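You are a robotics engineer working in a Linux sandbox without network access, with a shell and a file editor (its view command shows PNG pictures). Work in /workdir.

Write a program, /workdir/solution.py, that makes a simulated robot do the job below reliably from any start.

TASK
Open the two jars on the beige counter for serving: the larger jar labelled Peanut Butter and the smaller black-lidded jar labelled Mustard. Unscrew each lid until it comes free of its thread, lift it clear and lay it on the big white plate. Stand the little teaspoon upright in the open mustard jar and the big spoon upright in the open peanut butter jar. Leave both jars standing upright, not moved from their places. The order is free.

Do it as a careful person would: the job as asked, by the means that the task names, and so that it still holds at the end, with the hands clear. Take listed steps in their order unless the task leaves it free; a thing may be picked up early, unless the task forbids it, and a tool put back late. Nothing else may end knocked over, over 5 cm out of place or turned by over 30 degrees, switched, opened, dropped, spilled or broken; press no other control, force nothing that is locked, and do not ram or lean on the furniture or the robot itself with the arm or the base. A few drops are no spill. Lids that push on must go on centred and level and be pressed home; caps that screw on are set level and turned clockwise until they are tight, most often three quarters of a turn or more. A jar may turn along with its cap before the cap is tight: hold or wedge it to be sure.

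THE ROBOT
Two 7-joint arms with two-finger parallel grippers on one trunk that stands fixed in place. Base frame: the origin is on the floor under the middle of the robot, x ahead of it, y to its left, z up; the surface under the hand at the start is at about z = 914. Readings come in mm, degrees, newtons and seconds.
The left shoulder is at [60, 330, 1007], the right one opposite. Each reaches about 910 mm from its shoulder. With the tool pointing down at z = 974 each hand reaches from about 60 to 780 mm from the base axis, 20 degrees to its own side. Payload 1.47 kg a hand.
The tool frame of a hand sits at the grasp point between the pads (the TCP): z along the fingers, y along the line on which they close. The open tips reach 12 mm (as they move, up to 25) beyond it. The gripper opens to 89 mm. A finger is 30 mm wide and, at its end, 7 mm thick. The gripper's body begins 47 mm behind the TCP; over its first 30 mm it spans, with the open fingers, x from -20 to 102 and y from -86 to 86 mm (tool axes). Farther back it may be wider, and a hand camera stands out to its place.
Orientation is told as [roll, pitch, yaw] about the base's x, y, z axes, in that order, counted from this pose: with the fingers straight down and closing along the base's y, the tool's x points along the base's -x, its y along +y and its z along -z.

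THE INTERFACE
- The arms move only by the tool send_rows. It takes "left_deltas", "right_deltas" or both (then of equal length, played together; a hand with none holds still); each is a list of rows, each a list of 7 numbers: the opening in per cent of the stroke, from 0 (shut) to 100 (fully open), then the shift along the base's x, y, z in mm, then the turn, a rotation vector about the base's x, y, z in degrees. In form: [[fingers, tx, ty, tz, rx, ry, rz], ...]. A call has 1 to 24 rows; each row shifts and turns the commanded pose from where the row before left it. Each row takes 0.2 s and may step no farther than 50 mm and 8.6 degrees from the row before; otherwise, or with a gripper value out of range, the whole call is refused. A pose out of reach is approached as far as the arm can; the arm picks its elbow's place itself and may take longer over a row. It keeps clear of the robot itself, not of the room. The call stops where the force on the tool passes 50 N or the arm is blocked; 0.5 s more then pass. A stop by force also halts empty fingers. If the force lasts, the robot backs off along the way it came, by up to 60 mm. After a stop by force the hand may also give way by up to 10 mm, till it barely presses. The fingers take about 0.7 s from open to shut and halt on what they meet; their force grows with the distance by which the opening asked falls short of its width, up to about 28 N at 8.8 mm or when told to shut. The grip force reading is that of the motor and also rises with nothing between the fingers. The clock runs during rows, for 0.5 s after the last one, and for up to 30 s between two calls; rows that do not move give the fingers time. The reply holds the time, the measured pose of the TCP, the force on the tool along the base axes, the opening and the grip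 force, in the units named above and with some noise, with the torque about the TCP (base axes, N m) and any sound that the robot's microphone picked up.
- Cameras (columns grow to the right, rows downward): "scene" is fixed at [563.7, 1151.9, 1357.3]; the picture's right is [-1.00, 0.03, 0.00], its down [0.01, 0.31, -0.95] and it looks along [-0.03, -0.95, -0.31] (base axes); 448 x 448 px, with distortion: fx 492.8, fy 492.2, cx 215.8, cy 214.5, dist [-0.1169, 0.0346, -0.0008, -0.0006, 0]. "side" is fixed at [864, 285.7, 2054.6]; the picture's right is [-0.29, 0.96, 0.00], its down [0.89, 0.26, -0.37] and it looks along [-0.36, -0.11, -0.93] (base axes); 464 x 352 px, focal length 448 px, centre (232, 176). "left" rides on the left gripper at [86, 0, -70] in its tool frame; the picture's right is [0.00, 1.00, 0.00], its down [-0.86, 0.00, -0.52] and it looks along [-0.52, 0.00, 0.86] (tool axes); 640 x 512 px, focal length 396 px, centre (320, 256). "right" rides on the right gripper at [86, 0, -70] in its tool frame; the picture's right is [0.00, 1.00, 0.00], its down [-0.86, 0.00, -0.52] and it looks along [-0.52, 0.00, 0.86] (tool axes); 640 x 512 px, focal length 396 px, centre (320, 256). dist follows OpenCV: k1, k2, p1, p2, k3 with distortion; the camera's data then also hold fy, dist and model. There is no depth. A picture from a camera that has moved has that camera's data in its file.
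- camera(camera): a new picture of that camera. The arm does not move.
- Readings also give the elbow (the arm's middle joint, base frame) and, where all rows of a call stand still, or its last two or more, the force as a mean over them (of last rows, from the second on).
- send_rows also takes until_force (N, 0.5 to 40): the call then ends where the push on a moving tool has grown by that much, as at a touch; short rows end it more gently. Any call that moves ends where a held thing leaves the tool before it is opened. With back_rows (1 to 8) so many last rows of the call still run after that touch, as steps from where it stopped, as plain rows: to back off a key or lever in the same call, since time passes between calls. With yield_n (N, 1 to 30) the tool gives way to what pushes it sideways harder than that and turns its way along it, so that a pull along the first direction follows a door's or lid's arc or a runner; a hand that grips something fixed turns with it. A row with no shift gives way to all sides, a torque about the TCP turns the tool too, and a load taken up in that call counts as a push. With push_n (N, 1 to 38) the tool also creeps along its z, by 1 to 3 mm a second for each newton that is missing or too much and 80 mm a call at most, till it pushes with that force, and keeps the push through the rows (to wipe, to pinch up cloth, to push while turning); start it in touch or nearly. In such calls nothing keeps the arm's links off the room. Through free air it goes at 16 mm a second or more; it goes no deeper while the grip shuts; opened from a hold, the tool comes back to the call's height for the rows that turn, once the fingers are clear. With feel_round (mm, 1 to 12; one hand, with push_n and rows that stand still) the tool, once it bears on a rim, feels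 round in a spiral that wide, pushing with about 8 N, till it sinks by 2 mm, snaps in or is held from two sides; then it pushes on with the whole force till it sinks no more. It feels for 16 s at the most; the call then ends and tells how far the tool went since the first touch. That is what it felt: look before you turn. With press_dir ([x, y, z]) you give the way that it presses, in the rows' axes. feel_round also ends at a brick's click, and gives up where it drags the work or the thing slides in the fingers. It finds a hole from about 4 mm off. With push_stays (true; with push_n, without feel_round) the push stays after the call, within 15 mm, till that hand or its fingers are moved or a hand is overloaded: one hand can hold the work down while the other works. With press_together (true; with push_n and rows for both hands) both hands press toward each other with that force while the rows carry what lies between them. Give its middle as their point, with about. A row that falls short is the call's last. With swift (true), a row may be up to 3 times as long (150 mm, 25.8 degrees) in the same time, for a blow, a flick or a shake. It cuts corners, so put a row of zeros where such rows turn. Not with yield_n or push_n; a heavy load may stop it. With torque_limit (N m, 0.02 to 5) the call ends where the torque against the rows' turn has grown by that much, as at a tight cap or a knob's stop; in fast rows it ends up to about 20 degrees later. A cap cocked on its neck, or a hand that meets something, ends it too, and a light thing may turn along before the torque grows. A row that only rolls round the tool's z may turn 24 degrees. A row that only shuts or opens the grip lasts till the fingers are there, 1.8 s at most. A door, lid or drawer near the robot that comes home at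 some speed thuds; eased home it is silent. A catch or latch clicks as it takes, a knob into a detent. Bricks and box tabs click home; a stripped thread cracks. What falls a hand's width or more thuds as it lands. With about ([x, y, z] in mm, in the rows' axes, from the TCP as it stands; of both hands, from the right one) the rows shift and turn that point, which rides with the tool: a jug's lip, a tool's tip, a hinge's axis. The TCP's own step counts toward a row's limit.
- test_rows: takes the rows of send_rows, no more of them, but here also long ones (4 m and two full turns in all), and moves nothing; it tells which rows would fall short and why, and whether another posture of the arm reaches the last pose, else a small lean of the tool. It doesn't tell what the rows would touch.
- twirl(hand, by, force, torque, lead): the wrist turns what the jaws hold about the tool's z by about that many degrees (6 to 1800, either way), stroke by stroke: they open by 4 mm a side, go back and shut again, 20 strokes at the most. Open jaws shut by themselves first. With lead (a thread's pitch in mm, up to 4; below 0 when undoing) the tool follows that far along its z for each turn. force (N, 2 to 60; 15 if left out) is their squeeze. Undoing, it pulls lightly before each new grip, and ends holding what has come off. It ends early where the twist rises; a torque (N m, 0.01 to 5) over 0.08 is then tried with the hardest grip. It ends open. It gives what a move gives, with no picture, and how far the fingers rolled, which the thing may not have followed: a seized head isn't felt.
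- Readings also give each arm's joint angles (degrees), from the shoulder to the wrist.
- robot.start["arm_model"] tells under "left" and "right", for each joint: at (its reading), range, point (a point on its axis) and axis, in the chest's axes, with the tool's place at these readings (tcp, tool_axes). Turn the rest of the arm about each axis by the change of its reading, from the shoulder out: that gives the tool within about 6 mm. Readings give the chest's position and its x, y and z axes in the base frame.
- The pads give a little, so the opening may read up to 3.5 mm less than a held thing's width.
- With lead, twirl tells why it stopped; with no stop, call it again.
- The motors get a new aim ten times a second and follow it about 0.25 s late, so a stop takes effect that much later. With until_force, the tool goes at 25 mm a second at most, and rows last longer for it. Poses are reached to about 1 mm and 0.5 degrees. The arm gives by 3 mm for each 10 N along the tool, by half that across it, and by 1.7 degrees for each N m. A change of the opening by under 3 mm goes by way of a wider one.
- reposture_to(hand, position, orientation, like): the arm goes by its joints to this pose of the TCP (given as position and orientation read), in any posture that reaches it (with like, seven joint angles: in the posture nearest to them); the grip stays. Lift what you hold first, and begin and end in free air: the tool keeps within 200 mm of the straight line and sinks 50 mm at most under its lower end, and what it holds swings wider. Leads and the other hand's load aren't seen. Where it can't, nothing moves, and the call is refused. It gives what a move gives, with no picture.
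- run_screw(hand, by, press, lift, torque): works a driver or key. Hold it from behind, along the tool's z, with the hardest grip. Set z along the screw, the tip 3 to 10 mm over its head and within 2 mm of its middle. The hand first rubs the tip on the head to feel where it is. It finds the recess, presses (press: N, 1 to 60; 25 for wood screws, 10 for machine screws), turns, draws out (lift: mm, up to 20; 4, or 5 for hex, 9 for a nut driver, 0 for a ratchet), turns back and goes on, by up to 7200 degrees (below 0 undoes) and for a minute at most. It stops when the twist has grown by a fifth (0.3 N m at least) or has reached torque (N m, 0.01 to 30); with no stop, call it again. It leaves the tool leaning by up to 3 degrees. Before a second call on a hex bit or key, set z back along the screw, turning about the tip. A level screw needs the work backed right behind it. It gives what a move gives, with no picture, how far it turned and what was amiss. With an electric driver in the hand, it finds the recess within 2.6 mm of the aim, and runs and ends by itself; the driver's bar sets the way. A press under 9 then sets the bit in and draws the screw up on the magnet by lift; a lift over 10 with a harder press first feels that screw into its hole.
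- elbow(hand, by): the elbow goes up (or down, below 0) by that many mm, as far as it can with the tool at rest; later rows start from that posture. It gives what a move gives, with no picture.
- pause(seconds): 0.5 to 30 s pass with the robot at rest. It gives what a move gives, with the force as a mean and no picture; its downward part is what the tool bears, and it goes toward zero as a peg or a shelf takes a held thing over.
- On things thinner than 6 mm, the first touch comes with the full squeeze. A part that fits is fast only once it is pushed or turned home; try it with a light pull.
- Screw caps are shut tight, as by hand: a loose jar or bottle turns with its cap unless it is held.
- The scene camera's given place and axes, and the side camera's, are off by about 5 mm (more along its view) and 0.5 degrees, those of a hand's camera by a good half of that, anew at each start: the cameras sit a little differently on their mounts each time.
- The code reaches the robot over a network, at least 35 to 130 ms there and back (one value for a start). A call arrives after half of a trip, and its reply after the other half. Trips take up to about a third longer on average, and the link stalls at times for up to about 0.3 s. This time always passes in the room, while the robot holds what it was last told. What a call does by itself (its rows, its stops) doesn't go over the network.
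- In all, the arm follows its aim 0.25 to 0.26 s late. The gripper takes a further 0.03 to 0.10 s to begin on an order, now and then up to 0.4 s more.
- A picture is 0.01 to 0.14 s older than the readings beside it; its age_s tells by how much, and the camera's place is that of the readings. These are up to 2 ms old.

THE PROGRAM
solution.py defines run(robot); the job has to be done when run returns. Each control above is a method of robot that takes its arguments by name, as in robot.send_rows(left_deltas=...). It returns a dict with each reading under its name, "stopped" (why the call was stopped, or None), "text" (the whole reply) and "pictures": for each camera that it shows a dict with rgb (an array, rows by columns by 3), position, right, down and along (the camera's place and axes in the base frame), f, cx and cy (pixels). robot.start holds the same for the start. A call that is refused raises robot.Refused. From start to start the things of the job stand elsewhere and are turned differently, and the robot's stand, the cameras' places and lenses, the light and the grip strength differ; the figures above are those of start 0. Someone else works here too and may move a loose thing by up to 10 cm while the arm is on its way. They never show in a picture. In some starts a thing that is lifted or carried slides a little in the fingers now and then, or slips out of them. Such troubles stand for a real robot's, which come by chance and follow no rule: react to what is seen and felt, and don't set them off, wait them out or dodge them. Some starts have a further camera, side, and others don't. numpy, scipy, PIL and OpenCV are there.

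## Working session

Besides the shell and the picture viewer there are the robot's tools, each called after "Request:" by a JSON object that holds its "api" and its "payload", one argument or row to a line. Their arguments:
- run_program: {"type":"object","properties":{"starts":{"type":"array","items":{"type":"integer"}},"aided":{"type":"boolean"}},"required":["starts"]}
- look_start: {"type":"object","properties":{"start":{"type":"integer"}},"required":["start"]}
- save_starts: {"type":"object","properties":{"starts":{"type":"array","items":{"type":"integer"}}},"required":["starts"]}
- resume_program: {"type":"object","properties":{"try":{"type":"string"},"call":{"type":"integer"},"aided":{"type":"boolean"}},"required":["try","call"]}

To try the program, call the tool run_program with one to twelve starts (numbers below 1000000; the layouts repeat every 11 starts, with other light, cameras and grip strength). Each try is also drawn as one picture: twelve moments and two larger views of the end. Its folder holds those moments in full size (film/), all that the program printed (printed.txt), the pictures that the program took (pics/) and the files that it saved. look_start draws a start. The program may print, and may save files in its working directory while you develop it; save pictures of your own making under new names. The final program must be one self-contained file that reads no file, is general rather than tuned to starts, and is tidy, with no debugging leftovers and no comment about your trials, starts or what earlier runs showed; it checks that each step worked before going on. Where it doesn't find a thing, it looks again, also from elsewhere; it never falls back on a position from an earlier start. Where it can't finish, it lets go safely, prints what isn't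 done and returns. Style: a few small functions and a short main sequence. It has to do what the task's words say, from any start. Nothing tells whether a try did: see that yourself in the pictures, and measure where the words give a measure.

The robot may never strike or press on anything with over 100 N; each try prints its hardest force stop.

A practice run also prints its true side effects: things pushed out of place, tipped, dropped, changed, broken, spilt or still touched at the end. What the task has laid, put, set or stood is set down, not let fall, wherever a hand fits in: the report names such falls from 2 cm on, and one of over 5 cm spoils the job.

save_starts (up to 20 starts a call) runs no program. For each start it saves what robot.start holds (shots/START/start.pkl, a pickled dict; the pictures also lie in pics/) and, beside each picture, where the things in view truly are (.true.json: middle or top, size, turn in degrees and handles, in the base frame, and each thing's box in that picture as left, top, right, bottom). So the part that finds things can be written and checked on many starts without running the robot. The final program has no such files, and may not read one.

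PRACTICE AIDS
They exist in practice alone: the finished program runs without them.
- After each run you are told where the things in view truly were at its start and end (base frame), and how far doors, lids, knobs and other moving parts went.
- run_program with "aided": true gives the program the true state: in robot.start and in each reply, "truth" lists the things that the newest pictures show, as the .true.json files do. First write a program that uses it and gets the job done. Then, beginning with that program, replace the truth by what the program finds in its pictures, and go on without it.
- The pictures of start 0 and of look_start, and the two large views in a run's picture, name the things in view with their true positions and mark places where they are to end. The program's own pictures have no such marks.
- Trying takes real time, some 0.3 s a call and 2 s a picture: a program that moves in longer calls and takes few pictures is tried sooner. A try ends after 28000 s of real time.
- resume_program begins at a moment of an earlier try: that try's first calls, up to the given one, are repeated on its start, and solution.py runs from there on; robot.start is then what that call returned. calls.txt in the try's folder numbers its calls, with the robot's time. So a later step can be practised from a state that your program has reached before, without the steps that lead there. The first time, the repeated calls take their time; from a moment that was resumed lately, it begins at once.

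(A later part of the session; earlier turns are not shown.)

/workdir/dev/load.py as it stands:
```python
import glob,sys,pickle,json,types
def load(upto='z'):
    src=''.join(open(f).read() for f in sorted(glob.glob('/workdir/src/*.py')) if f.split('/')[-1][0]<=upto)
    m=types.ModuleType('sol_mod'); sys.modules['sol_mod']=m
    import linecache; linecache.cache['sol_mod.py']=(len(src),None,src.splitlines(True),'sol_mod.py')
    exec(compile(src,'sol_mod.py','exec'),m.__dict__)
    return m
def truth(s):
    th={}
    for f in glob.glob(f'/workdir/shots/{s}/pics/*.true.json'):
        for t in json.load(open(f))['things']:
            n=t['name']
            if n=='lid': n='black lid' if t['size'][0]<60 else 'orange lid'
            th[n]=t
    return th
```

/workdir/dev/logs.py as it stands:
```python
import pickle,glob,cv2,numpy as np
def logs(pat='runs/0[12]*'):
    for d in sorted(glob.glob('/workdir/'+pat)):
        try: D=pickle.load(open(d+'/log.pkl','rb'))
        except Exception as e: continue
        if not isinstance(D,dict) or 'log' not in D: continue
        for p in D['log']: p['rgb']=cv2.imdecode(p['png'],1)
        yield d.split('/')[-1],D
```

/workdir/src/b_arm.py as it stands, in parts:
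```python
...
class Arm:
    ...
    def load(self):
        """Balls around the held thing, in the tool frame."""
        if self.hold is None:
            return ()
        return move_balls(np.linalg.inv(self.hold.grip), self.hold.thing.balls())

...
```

```bash
cd /workdir; for r in $(grep -l "gaps" runs/0*/printed.txt) ; do echo "== $r"; cat $r | cut -c1-170; done | head -90; for r in runs/039*; do echo "== $r"; cat $r/printed.txt | cut -c1-260; done
```

```text
== runs/022_start12/printed.txt
(-37, 0, 0, 0) from 0 z0 0.2 F -0.6 ff 28 gaps 8.8 8.8 8.8 tilt 1 z 7.3 
(-37, 0, 1.2, 0) from 13 z0 0.2 F 3.5 ff 28 gaps 8.9 8.9 8.9 tilt 13 z 6.6 
(-37, 5.3, 1.2, 0) from 13 z0 0.0 F 2.9 ff 18 gaps 8.4 7.4 7.4 tilt 33 z 5.7 
(-33, 0, 0, 0) from 18 z0 0.0 F 2.2 ff 28 gaps 7.9 3.0 3.0 tilt 92 z 7.5 
(-33, 5.3, 1.2, 0) from 18 z0 0.0 F 1.6 ff 21 gaps 8.8 2.8 2.8 tilt 92 z 6.0 
(-33, 0, 1.2, 0) from 13 z0 0.4 F 3.1 ff 29 gaps 8.7 8.7 8.7 tilt 13 z 7.4 
(-33, 4.5, 1.2, -8) from 13 z0 0.3 F 3.3 ff 22 gaps 7.9 2.8 2.8 tilt 87 z 8.0 
(-33, 0, 1.2, -8) from 18 z0 0.2 F 3.8 ff 28 gaps 7.8 3.0 3.0 tilt 91 z 5.7 
(-37, 0, 0, 0) from 18 z0 0.1 F 2.3 ff 28 gaps 7.8 7.9 2.8 tilt 93 z 6.7 
(-37, 0, 1.2, 0) from 18 z0 0.2 F 2.2 ff 27 gaps 8.7 3.0 3.0 tilt 92 z 6.3 
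(-37, 5.3, 1.2, 0) from 13 z0 0.1 F 3.2 ff 19 gaps 8.5 8.5 8.5 tilt 14 z 7.8 
(-33, 0, 0, 0) from 13 z0 0.3 F 0.7 ff 28 gaps 8.8 8.8 8.8 tilt 14 z 6.8 
(-33, 5.3, 1.2, 0) from 13 z0 0.4 F 2.8 ff 20 gaps 9.0 9.0 9.0 tilt 11 z 6.2 
(-33, 0, 1.2, 0) from 13 z0 0.2 F 2.4 ff 28 gaps 8.6 8.6 8.6 tilt 12 z 6.1 
(-33, 4.5, 1.2, -8) from 13 z0 0.2 F 3.0 ff 21 gaps 7.8 2.9 2.9 tilt 87 z 6.3 
(-33, 0, 1.2, -8) from 13 z0 0.1 F 2.9 ff 28 gaps 7.9 2.8 2.8 tilt 87 z 8.4 
== runs/022_start3/printed.txt
(-37, 0, 0, 0) from 0 z0 0.1 F 1.2 ff 28 gaps 8.7 2.7 2.7 tilt 89 z 5.0 
(-37, 0, 1.2, 0) from 18 z0 0.4 F 5.6 ff 28 gaps 8.5 2.5 2.5 tilt 94 z 6.8 
(-37, 5.3, 1.2, 0) from 18 z0 0.0 F 4.2 ff 20 gaps 8.4 2.7 2.7 tilt 91 z 5.7 
(-33, 0, 0, 0) from 18 z0 0.2 F 2.3 ff 28 gaps 8.3 3.1 3.1 tilt 90 z 7.7 
(-33, 5.3, 1.2, 0) from 18 z0 0.2 F 2.4 ff 20 gaps 8.6 2.7 2.7 tilt 92 z 6.2 
(-33, 0, 1.2, 0) from 18 z0 0.3 F 3.0 ff 28 gaps 8.9 2.8 2.8 tilt 92 z 8.4 
(-33, 4.5, 1.2, -8) from 5 z0 0.5 F 3.7 ff 21 gaps 8.0 8.0 8.0 tilt 5 z 6.7 
(-33, 0, 1.2, -8) from 5 z0 0.2 F 3.1 ff 28 gaps 7.9 7.9 7.9 tilt 5 z 7.3 
(-37, 0, 0, 0) from 5 z0 0.4 F 0.1 ff 28 gaps 8.8 2.9 2.9 tilt 95 z 4.7 
(-37, 0, 1.2, 0) from 18 z0 0.2 F 2.7 ff 28 gaps 9.2 3.1 3.1 tilt 88 z 6.5 
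(-37, 5.3, 1.2, 0) from 13 z0 0.1 F 3.0 ff 11 gaps 8.8 8.8 8.8 tilt 13 z 7.5 
(-33, 0, 0, 0) from 13 z0 0.1 F 1.2 ff 28 gaps 8.5 8.5 8.5 tilt 14 z 7.7 
(-33, 5.3, 1.2, 0) from 13 z0 0.2 F 4.0 ff 21 gaps 8.9 8.9 8.9 tilt 12 z 7.2 
(-33, 0, 1.2, 0) from 13 z0 0.1 F 1.5 ff 28 gaps 9.1 3.1 3.1 tilt 86 z 8.5 
   STOP right stopped in row 2 (right hand): the held thing left the tool; the commanded pose is now the measured one [ 394.7 -334.9 1075.6]
(-33, 4.5, 1.2, -8) from 13 z0 0.1 F 2.6 ff 22 gaps 8.0 8.0 4.0 tilt 176 z -126.8 stopped in row 2 (right hand): the held thing left the tool;
(-33, 0, 1.2, -8) from 176 z0 0.3 F 2.9 ff 28 gaps 8.4 8.4 8.4 tilt 176 z 7.5 
== runs/022_start4/printed.txt
(-37, 0, 0, 0) from 0 z0 0.0 F 0.7 ff 28 gaps 8.9 8.9 2.7 tilt 96 z 2.6 
(-37, 0, 1.2, 0) from 18 z0 0.2 F 2.2 ff 28 gaps 8.7 2.9 2.9 tilt 91 z 5.3 
   STOP left stopped in row 3 (left hand): the held thing left the tool; the commanded pose is now the measured one [ 534.3 -105.3  958.5]
(-37, 5.3, 1.2, 0) from 18 z0 0.3 F 2.6 ff 20 gaps 8.6 11.2 5.9 tilt 0 z -121.8 stopped in row 3 (left hand): the held thing left the tool; 
(-33, 0, 0, 0) from 13 z0 0.0 F 0.9 ff 28 gaps 8.8 8.8 8.8 tilt 12 z 7.5 
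(-33, 5.3, 1.2, 0) from 13 z0 0.0 F 2.0 ff 9 gaps 8.6 8.6 8.6 tilt 13 z 7.0 
(-33, 0, 1.2, 0) from 13 z0 0.2 F 2.2 ff 28 gaps 8.9 8.9 8.9 tilt 13 z 5.6 
(-33, 4.5, 1.2, -8) from 13 z0 -0.0 F 3.0 ff 22 gaps 7.8 2.7 2.7 tilt 86 z 5.0 
(-33, 0, 1.2, -8) from 13 z0 -0.1 F 3.1 ff 28 gaps 8.0 2.8 2.8 tilt 87 z 8.1 
   STOP left stopped in row 6 (left hand): the force on the tool passed its limit at 50 N (the readings are from after the stop); the commanded pose is now the measured o
   STOP left stopped in row 6 (left hand): the force on the tool passed its limit at 50 N (the readings are from after the stop); the commanded pose is now the measured o
(-37, 0, 0, 0) from 13 z0 0.2 F 0.1 ff 28 gaps 8.8 8.8 2.7 tilt 86 z 6.4 
(-37, 0, 1.2, 0) from 13 z0 0.2 F 2.5 ff 28 gaps 8.7 8.7 3.1 tilt 86 z 7.0 
(-37, 5.3, 1.2, 0) from 18 z0 0.3 F 2.4 ff 20 gaps 8.8 3.0 3.0 tilt 92 z 6.1 
(-33, 0, 0, 0) from 18 z0 0.2 F 0.3 ff 28 gaps 8.8 8.8 2.8 tilt 91 z 5.0 
(-33, 5.3, 1.2, 0) from 0 z0 0.2 F 2.6 ff 20 gaps 8.8 8.8 8.8 tilt 4 z 7.2 
(-33, 0, 1.2, 0) from 5 z0 0.0 F 2.9 ff 28 gaps 8.7 8.7 8.7 tilt 6 z 7.5 
(-33, 4.5, 1.2, -8) from 0 z0 0.5 F 3.6 ff 22 gaps 8.2 8.2 8.2 tilt 1 z 6.9 
(-33, 0, 1.2, -8) from 0 z0 0.2 F 2.6 ff 28 gaps 8.1 8.1 8.1 tilt 3 z 6.4 
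   STOP left stopped in row 6 (left hand): the force on the tool passed its limit at 52 N (the readings are from after the stop); the commanded pose is now the measured o
== runs/022_start7/printed.txt
(-37, 0, 0, 0) from 0 z0 0.0 F 1.2 ff 28 gaps 8.8 8.8 2.9 tilt 94 z 3.2 
(-37, 0, 1.2, 0) from 0 z0 0.3 F 2.9 ff 28 gaps 8.9 8.9 3.0 tilt 91 z 4.1 
(-37, 5.3, 1.2, 0) from 13 z0 0.0 F 2.8 ff 9 gaps 8.7 8.7 8.7 tilt 13 z 7.0 
(-33, 0, 0, 0) from 13 z0 0.1 F 1.1 ff 28 gaps 8.9 3.1 3.1 tilt 87 z 4.5 
(-33, 5.3, 1.2, 0) from 13 z0 0.3 F 3.1 ff 7 gaps 8.5 8.5 8.5 tilt 15 z 2.1 
(-33, 0, 1.2, 0) from 0 z0 0.4 F 2.8 ff 28 gaps 8.7 8.7 8.7 tilt 0 z 6.7 
(-33, 4.5, 1.2, -8) from 0 z0 -0.0 F 3.0 ff 9 gaps 8.1 8.1 8.1 tilt 0 z 7.3 
(-33, 0, 1.2, -8) from 0 z0 0.2 F 2.7 ff 27 gaps 7.7 7.7 7.7 tilt 1 z 6.5 
(-37, 0, 0, 0) from 0 z0 0.2 F -0.2 ff 28 gaps 8.7 8.7 8.7 tilt 5 z 7.2 
(-37, 0, 1.2, 0) from 13 z0 0.0 F 3.4 ff 28 gaps 9.0 9.0 3.0 tilt 89 z 4.3 
(-37, 5.3, 1.2, 0) from 13 z0 0.3 F 2.9 ff 9 gaps 8.8 8.8 8.8 tilt 12 z 6.5 
(-33, 0, 0, 0) from 13 z0 0.0 F 0.2 ff 28 gaps 8.9 8.9 8.9 tilt 14 z 6.7 
(-33, 5.3, 1.2, 0) from 13 z0 0.2 F 1.8 ff 20 gaps 9.0 9.0 9.0 tilt 12 z 7.1 
(-33, 0, 1.2, 0) from 13 z0 0.2 F 3.1 ff 27 gaps 8.9 3.0 3.0 tilt 87 z 8.5 
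(-33, 4.5, 1.2, -8) from 13 z0 0.1 F 1.7 ff 8 gaps 8.0 7.8 7.8 tilt 20 z 6.9 
(-33, 0, 1.2, -8) from 18 z0 -0.0 F 2.4 ff 28 gaps 7.6 2.6 2.6 tilt 91 z 8.6 
== runs/039_start22
   survey 6 teasp:2 shake:1 peanu:1 big s:3 black:1 musta:1 orang:1 plate:1
[30] plan_unscrewing mustard jar -> <left [330, 60] merit -28.4><right [150, 16] merit -17.3> cpu 6.2 
[158] put_down left [762.0, 126.0, 6.0, 15.0] ->  cpu 0.3 z 1038.0 gap 88.5
[158] plan_unscrewing peanut butter jar -> <left [0, 105] merit -20.0><right [0, 10] merit -11.8> cpu 5.9 
[270] put_down left [704.0, 84.0, 6.0, 210.0] ->  cpu 0.2 z 1030.8 gap 87.7
[296] pick_up <left [488.0, -45.0, 0.0, 22.0] merit -8.4> hold teaspoon ->  cpu 0.7 
[320] stand_spoon mustard jar left ->  cpu 1.6 z 1055.0 gap 88.9
   near 18 big spoon err [ 1.5  2.6  0.  -0.4] was off 3
[345] pick_up  <left [628.0, 484.0, 0.0, 67.0] merit -2.4> hold big spoon !! Trouble('the left hand has no proper hold of the big spoon')
Trouble: the left hand has no proper hold of the big spoon
   survey 25 shake:2 peanu:3 big s:3 black:3 musta:1 orang:5 plate:3
[420] pick_up <left [566.0, 518.0, 0.0, 70.0] merit -2.6> hold big spoon ->  cpu 0.6 
[448] stand_spoon peanut butter jar left ->  cpu 2.2 z 1079.2 gap 88.4
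   survey 34 shake:2 peanu:3 black:4 musta:1 orang:5 plate:3
The job is done.
== runs/039_start25
   REFUSED left
   survey 6 black:2 big s:2 teasp:3 musta:2 orang:1 plate:1 shake:2 peanu:1
[30] plan_unscrewing mustard jar -> <left [300, 35] merit -52.4><right [100, 16] merit -16.6> cpu 5.2 
[155] put_down left [837.0, 198.0, 6.0, 30.0] ->  cpu 0.3 z 1035.8 gap 89.1
[155] plan_unscrewing peanut butter jar -> <left [105, 105] merit -18.7><right [110, 10] merit -9.3> cpu 5.0 
   REFUSED left
   REFUSED left
[266] put_down left [765.0, 167.0, 6.0, 180.0] ->  cpu 0.3 z 1030.5 gap 86.4
[293] pick_up <right [420.0, -316.0, 0.0, 35.0] merit -12.7> hold teaspoon ->  cpu 0.5 
[317] stand_spoon mustard jar right ->  cpu 1.7 z 1056.4 gap 88.5
[341] pick_up <left [519.0, 549.0, 0.0, 11.0] merit -5.8> hold big spoon ->  cpu 0.5 
[351] stand_spoon  peanut butter jar left !! Trouble('the left arm was stopped: stopped (left hand): the held thing left the tool; the commanded pose is now the measured one')
Trouble: the left arm was stopped: stopped (left hand): the held thing left the tool; the commanded pose is now the measured one
   survey 25 black:2 big s:3 musta:2 orang:2 plate:2 shake:2 peanu:2
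[426] pick_up <left [518.0, 509.0, 0.0, 351.0] merit -2.4> hold big spoon ->  cpu 0.7 
   swing off left [-11.   3.   3.  95.  -9.  82.  84.] [-16.   0.  17.   0.  -1.   0.   0.]
[456] stand_spoon peanut butter jar left ->  cpu 2.2 z 1078.6 gap 89.0
   survey 34 black:2 musta:2 orang:2 plate:1 shake:2 peanu:2
The job is done.
== runs/039_start29
   REFUSED left
   survey 6 big s:2 shake:3 musta:3 orang:1 peanu:1 plate:3 black:3 teasp:3
[30] plan_unscrewing mustard jar -> <left [315, 60] merit -33.0><right [140, 16] merit -17.0> cpu 7.2 
[155] put_down left [763.0, 81.0, 6.0, 345.0] ->  cpu 0.3 z 1039.1 gap 88.9
[155] plan_unscrewing peanut butter jar -> <left [0, 120] merit -22.8><right [0, 16] merit -11.6> cpu 5.8 
   swing off right [ 69.  -2.  16. 119. -77.  78. 115.] [-18.  -0.  17.  -0.   1.  -1.  -0.]
   near 12 plate err [-2.8  3.1  0.   0. ] was off 0
[264] put_down left [748.0, 160.0, 6.0, 105.0] ->  cpu 0.4 z 1035.7 gap 87.3
   near 15 teaspoon err [  2.1  -2.    0.  360.9] was off 3
[288] pick_up  <right [570.0, -245.0, 0.0, 335.0] merit -1.8> hold teaspoon !! Trouble('the right hand has no proper hold of the teaspoon')
Trouble: the right hand has no proper hold of the teaspoon
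   survey 22 big s:2 shake:3 musta:4 orang:3 peanu:3 plate:4 black:1 teasp:4
   near 22 mustard jar err [-2.1  1.8  0.   0. ] was off 4
   near 23 teaspoon err [  2.3  -1.6   0.  361.6] was off 4
[368] pick_up <right [490.0, -272.0, 0.0, 328.0] merit -6.8> hold teaspoon ->  cpu 0.6 
[392] stand_spoon mustard jar right ->  cpu 1.7 z 1055.4 gap 88.8
[419] pick_up <left [790.0, 435.0, 0.0, 14.0] merit -13.4><left [690.0, 420.0, 0.0, -31.0] merit -8.4> hold big spoon ->  cpu 0.6 
[430] put_down left [690.0, 420.0, 0.0, -31.0] ->  cpu 0.5 z 1035.0 gap 88.6
[452] pick_up <left [690.0, 420.0, 0.0, -31.0] merit -1.4> hold big spoon ->  cpu 0.7 
[480] stand_spoon peanut butter jar left ->  cpu 1.9 z 1080.4 gap 88.3
   survey 37 shake:3 musta:2 orang:3 peanu:0 black:2 plate:2
The job is done.
```

```bash
cd /workdir/dev; cat logpics.py; cat p26.py; grep -n "copy(" ../src/*; ls -la ../runs/049*/log.pkl ../runs/050*/log.pkl
```

```text
# ---- practice only: logs the pictures and compares what was found with the truth, if there is one
import pickle, inspect
LOG=[]
def truth_places(truth):
    out={}
    for t in truth:
        n=t['name']; c=t['centre']
        if n=='lid':
            jar=MUSTARD if max(t['size'])<60 else PEANUT
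            h=c[2]-COUNTER-jar.lid.height/2
            if h<130: out[jar.lid]=Place(c[0],c[1],jar.lid_seat if h>40 else 6 if h>3 else 0)
        elif n in('spoon','teaspoon'):
            if abs(t['tilt']-90)>45 and COUNTER<c[2]<COUNTER+40: out[(PEANUT if n=='spoon' else MUSTARD).spoon]=Place(c[0],c[1],0,t['yaw'])
        else:
            k={'dinner plate':PLATE,'salt shaker':SHAKER,MUSTARD.name:MUSTARD,PEANUT.name:PEANUT}.get(n)
            if k: out[k]=Place(*c[:2])
    return out
_pinit=Picture.__init__
def _pinit2(self,arm,**kw):
    cam=arm.robot.camera; box={}
    class R:
        def __getattr__(s,k): return getattr(rob,k)
        def camera(s,camera): box['o']=cam(camera=camera); return box['o']
    rob=arm.robot; arm.robot=R()
    try: _pinit(self,arm,**kw)
    finally: arm.robot=rob
    o=box['o']; p=dict(o['pictures'][arm.side]); p['truth']=o.get('truth',[]); self.truth=truth_places(p['truth'])
    p['by']=[{'look_at':'look_down'}.get(f.function,f.function) for f in inspect.stack()[1:7] if f.function!='g'][:3]; p['side']=arm.side
    p['readings']={k:v for k,v in arm.readings.items() if k.startswith(('left_','right_','time'))}
    p['holds']={a.side:a.hold and (a.hold.thing.name,a.hold.grip,a.hold.width) for a in(arm,arm.other)}
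    p['png']=cv2.imencode('.png',p.pop('rgb'))[1]; LOG.append(p)
    pickle.dump({'model':{k:arm.robot.start[k] for k in('arm_model','chest position')},'log':LOG},open('log.pkl','wb'))
Picture.__init__=_pinit2
_fa,_fn=find_all,find_near
def find_all(pictures,edges,wanted):
    F=_fa(pictures,edges,wanted); T={}
    for p in pictures: T.update(p.truth)
    if T: print('   survey',len(LOG),' '.join(f"{t.name[:5]}:{'%.0f'%F[t].distance(T[t]) if t in F and t in T else 'FALSE' if t in F else 'MISSED' if t in T else '-'}" for t in wanted))
    else: print('   survey',len(LOG),' '.join(f"{t.name[:5]}:{np.round(F[t]).astype(int).tolist() if t in F else '-'}" for t in wanted))
    return F
def find_near(picture,thing,place):
    f=_fn(picture,thing,place); t=picture.truth.get(thing)
    if t and (f.distance(t)>2.5 if f else True): print('   near',len(LOG)-1,thing.name,'err',f and np.round(np.subtract(f,t),1),'was off',round(place.distance(t)))
    return f
from pv import *
ims=[]
for name,D in logs(sys.argv[1]):
    R=Run(D); [R.pic(i) for i in range(4)]
    for i,p in enumerate(D['log']):
        if 'tag' not in p and p['by'][0]!='overhang': continue
        P=R.pic(i); arm=R.arms[p['side']]
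        th=arm.hold.thing if arm.hold else S.MUSTARD.spoon if arm.gap<9.8 else S.PEANUT.spoon
        al=S.Picture.alignment; box=[]
        def spy(s,l,b): r=al(s,l,b); box.append((l,r)); return r
        S.Picture.alignment=spy; o=S.overhang(arm,S.Hold(th,None,th.width,0,35 if th==S.MUSTARD.spoon else 60)); S.Picture.alignment=al
        l,r=box[-2]; m=r.mean(1)-1.5*box[-1][1].mean(1).clip(0); k=m.argmax()
        im=p['rgb'][...,::-1].copy(); c,rw,_=P.project(l[:,k])
        for j in range(c.shape[1]): cv2.line(im,(int(c[0,j]*16),int(rw[0,j]*16)),(int(c[1,j]*16),int(rw[1,j]*16)),(0,255,0),1,cv2.LINE_AA,4)
        im=im[110:330,240:400].copy(); cv2.putText(im,f'{name[-3:]} {i} {o:.1f}',(2,14),0,.5,(0,0,255),2); cv2.putText(im,f'{m[k]:.2f}',(2,210),0,.5,(0,255,255),2); ims.append(im)
        print(name[-3:],i,o,end=' | ')
sheet(ims,12)
-rw-r--r-- 1 agent agent 12403065 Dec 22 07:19 ../runs/049_start202/log.pkl
-rw-r--r-- 1 agent agent 11288155 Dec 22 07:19 ../runs/049_start204/log.pkl
-rw-r--r-- 1 agent agent 15106020 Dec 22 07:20 ../runs/049_start207/log.pkl
-rw-r--r-- 1 agent agent 25389719 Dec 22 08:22 ../runs/050_start102/log.pkl
-rw-r--r-- 1 agent agent 22434171 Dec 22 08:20 ../runs/050_start203/log.pkl
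-rw-r--r-- 1 agent agent 15244081 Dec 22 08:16 ../runs/050_start206/log.pkl
```

```bash
cd /workdir/dev; cat pv.py; cat > p30.py <<'E'
import pickle,cv2,numpy as np
D=pickle.load(open('../runs/049_start204/log.pkl','rb'))['log']
E=pickle.load(open('../runs/050_start206/log.pkl','rb'))['log']
ims=[]
for L,ks in((D,(7,8,9,12,13,14)),(E,(17,18,19,26,27,28))):
  for k in ks:
    im=cv2.imdecode(L[k]['png'],1)[...,::-1].copy()[100:,160:480].copy(); cv2.putText(im,str(k),(5,20),0,.7,(0,0,255),2); ims.append(im)
cv2.imwrite('/tmp/m.png',np.vstack([np.hstack(ims[:6]),np.hstack(ims[6:])]))
E
python p30.py; grep -n "copy" ../src/*
```

```text
# offline perception harness
import sys,time; sys.path.insert(0,'/workdir/dev')
from logs import *
from load import load
S=load('d')
ns=dict(S.__dict__); exec(open('/workdir/dev/aided.py').read(),ns); truth_places=ns['truth_places']
THINGS={t.name:t for j in S.JARS for t in(j,j.lid,j.spoon)}; THINGS.update(plate=S.PLATE,shaker=S.SHAKER)
class Rob:
    def __init__(s,D): s.start=D['model']; s.p=None
    def camera(s,camera): return {'pictures':{camera:s.p}}
    def pause(s,seconds): return {}
class Run:
    def __init__(s,D):
        s.D=D; s.rob=Rob(D); s.rd=dict(D['log'][0]['readings'])
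        s.arms={k:S.Arm(s.rob,k,s.rd) for k in('left','right')}
        s.arms['left'].other=s.arms['right']; s.arms['right'].other=s.arms['left']
    def pic(s,i):
        p=s.D['log'][i]; s.rob.p=p; s.rd.update(p['readings'])
        for k,h in p['holds'].items(): s.arms[k].hold=h and S.Hold(THINGS[h[0]],h[1],h[2])
        P=S.Picture(s.arms[p['side']]); P.truth=truth_places(p['truth']); P.raw=p; return P
def px(P,th,pl):
    L=S.outline(th,np.array([pl],float),P.position)
    return np.stack([np.stack(P.project(l)[:2],-1)[0] for l in L],1)
def draw(P,items,gamma=.7):
    im=(255*(P.raw['rgb'][...,::-1]/255.)**gamma).astype(np.uint8).copy()
    m=np.isfinite(P.free_depth); im[m]=im[m]*.7+np.array([60,0,0])
    for th,pl,col in items:
        for a in px(P,th,pl):
            if np.abs(a).max()<3000: cv2.line(im,tuple((a[0]*16).round().astype(int)),tuple(((a[0]*.4+a[1]*.6)*16).round().astype(int)),col,1,cv2.LINE_AA,4)
    return im
def zoom(P,items,n=600,pad=40):
    q=px(P,*items[0][:2]).reshape(-1,2); lo,hi=q.min(0),q.max(0); size=(hi-lo).max()+pad; lo=(lo+hi)/2-size/2; k=n/size
    im=cv2.warpAffine((255*(P.raw['rgb'][...,::-1]/255.)**.7).astype(np.uint8),np.array([[k,0,-lo[0]*k],[0,k,-lo[1]*k]]),(n,n),flags=cv2.INTER_CUBIC)
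    for th,pl,col in items:
        for a in px(P,th,pl):
            a=(a-lo)*k*16
            if np.abs(a).max()<1e6: cv2.line(im,tuple((a[0]*.8+a[1]*.2).round().astype(int)),tuple((a[0]*.2+a[1]*.8).round().astype(int)),col,1,cv2.LINE_AA,4)
    return im
def seen(P,th,pl): return np.isfinite(P.alignment(S.outline(th,np.array([pl],float),P.position),1.)).mean()
def sheet(ims,c,path='/tmp/m.png'):
    while len(ims)%c: ims.append(ims[0]*0)
    cv2.imwrite(path,np.vstack([np.hstack(ims[i:i+c]) for i in range(0,len(ims),c)]))
../src/a_head.py:12:from copy import copy
../src/f_skills.py:111:    tips = shift(math.copysign(15 - inward, slope), 0, -tip_reach(2 * lid.radius))
```

View /tmp/m.png

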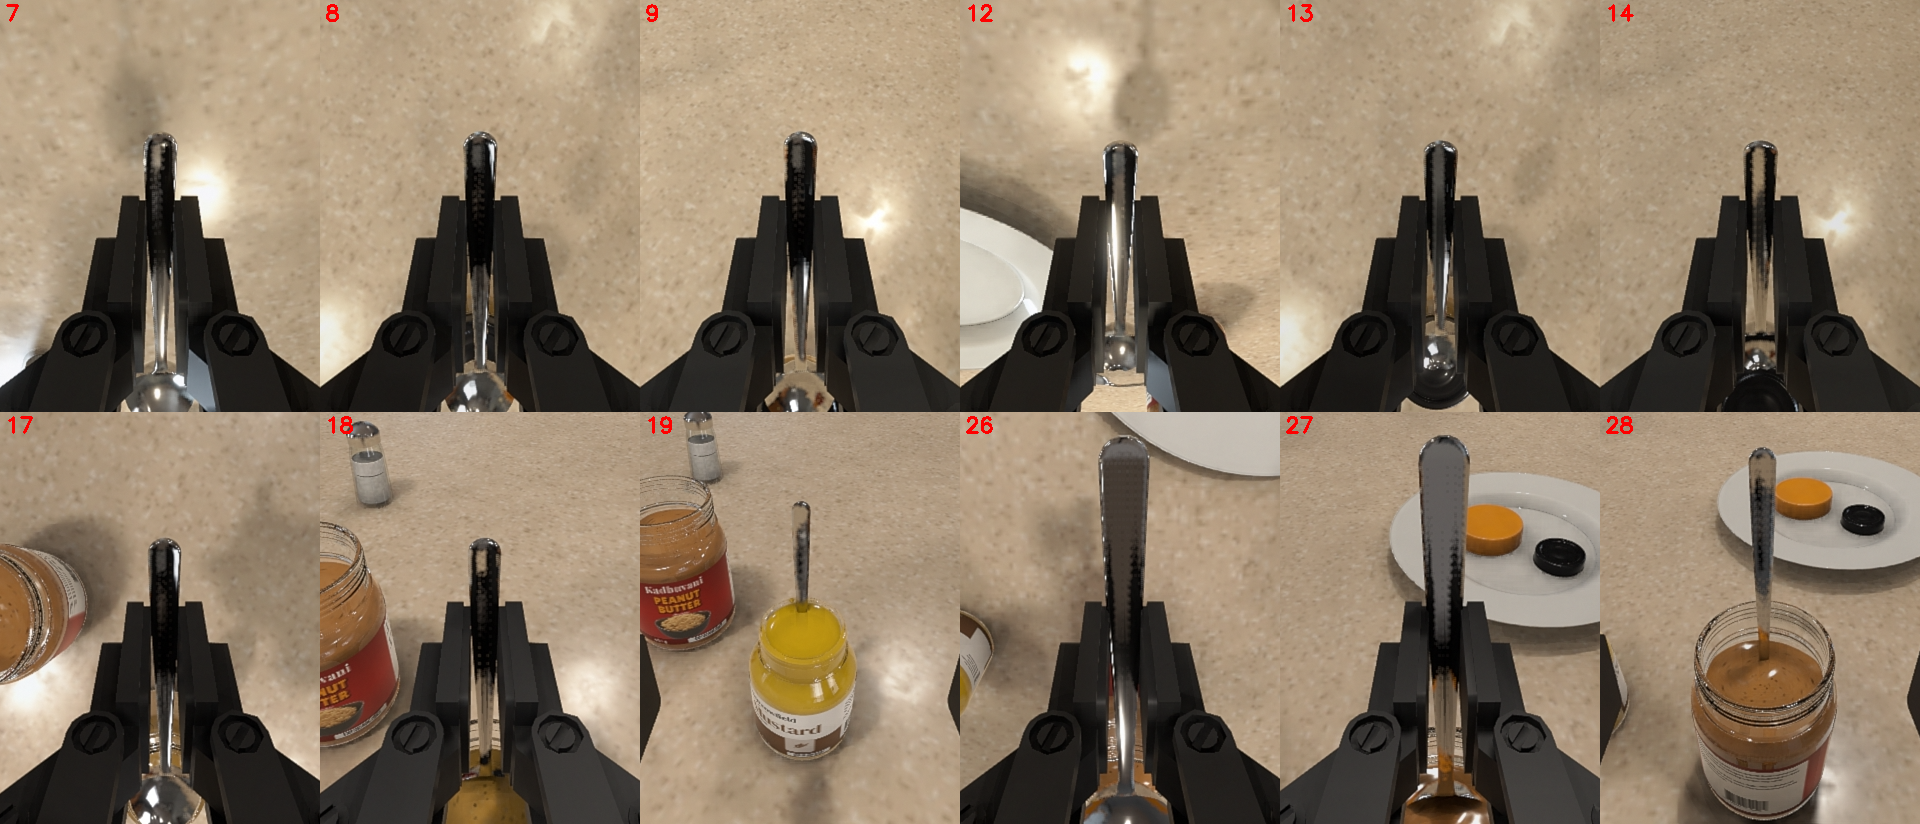

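```bash
cd /workdir; ls runs/050_start103; sed -n '/696\]/,+22p' runs/050_start103/printed.txt | cut -c1-200; grep -n "" runs/050_start103/printed.txt | tail -12 | cut -c1-200; tail -3 runs/050_start103/calls.txt
```

```text
printed.txt
solution.py
[696] put_down left [570.0, 0.0, 0.0, 180.0] ->  cpu 0.3 z 1028.8 gap 88.4
[696] set_aside left ->  cpu 0.8 z 1028.8 gap 88.4
[696] stand_spoon  mustard jar left !! Trouble('the teaspoon has slid in the fingers')
Trouble: the teaspoon has slid in the fingers
   survey 69 shake:3 plate:3 musta:MISSED black:1 orang:0 peanu:1 teasp:3 big s:2
   near 69 mustard jar err None was off 65
Trouble: the mustard jar is not where it was taken to be
   survey 76 shake:2 plate:3 musta:MISSED black:4 orang:2 peanu:3 teasp:2 big s:2
   near 76 mustard jar err None was off 65
Trouble: the mustard jar is not where it was taken to be
   survey 83 shake:2 plate:3 musta:MISSED black:4 orang:2 peanu:3 teasp:3 big s:3
   near 83 mustard jar err None was off 66
Trouble: the mustard jar is not where it was taken to be
   survey 90 shake:1 plate:3 musta:MISSED black:4 orang:2 peanu:3 teasp:2 big s:3
   near 90 mustard jar err None was off 66
Trouble: the mustard jar is not where it was taken to be
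   survey 97 shake:2 plate:3 musta:MISSED black:4 orang:2 peanu:3 teasp:4 big s:3
   near 97 mustard jar err None was off 66
Trouble: the mustard jar is not where it was taken to be
   survey 104 shake:2 plate:3 musta:MISSED black:4 orang:2 peanu:3 teasp:2 big s:2
   near 104 mustard jar err None was off 66
Trouble: the mustard jar is not where it was taken to be
   survey 111 shake:3 plate:3 musta:MISSED black:1 orang:0 peanu:3 teasp:2 big s:2
81:   survey 123 shake:3 plate:3 musta:MISSED black:2 orang:1 peanu:1 teasp:3 big s:4
82:   END 125 big spoon ref 60.0 now 56.5 centre [-36.1  -0.6  16.2] droop -2 tilt 4 z 923.0 gap 11.1 force 28.0
83:[1223] pick_up <left [508.0, -117.0, 0.0, 225.0] merit -1.8> hold big spoon ->  cpu 1.1 
84:   END 126 big spoon ref 56.5 now 58.75 centre [-36.4  -0.6  16.4] droop -2 tilt 9 z 1066.0 gap 11.1 force 27.7
85:   END 127 big spoon ref 56.5 now 62.0 centre [-31.5  -0.2  17.8] droop -0 tilt 83 z 1035.0 gap 10.7 force 28.0
86:   FLOOR dz -3.1 stopped True [-1.4 -2.   1.6] centre [-30.6   0.   18.6] droop 1 tilt 83 z 1012.0 gap 10.7 force 28.0
87:   STANDS 128 peanut butter jar True [([575.0, 278.0, 1000.0], 63)]
88:[1256] stand_spoon peanut butter jar left ->  cpu 3.3 z 1079.4 gap 88.2
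89:   survey 135 shake:2 plate:3 musta:MISSED black:2 orang:1 peanu:1 teasp:3
90:   near 135 mustard jar err None was off 65
91:Trouble: the mustard jar is not where it was taken to be
92:   survey 142 shake:3 plate:3 musta:MISSED black:1 orang:1 peanu:1 teasp:2tail: cannot open 'runs/050_start103/calls.txt' for reading: No such file or directory
```

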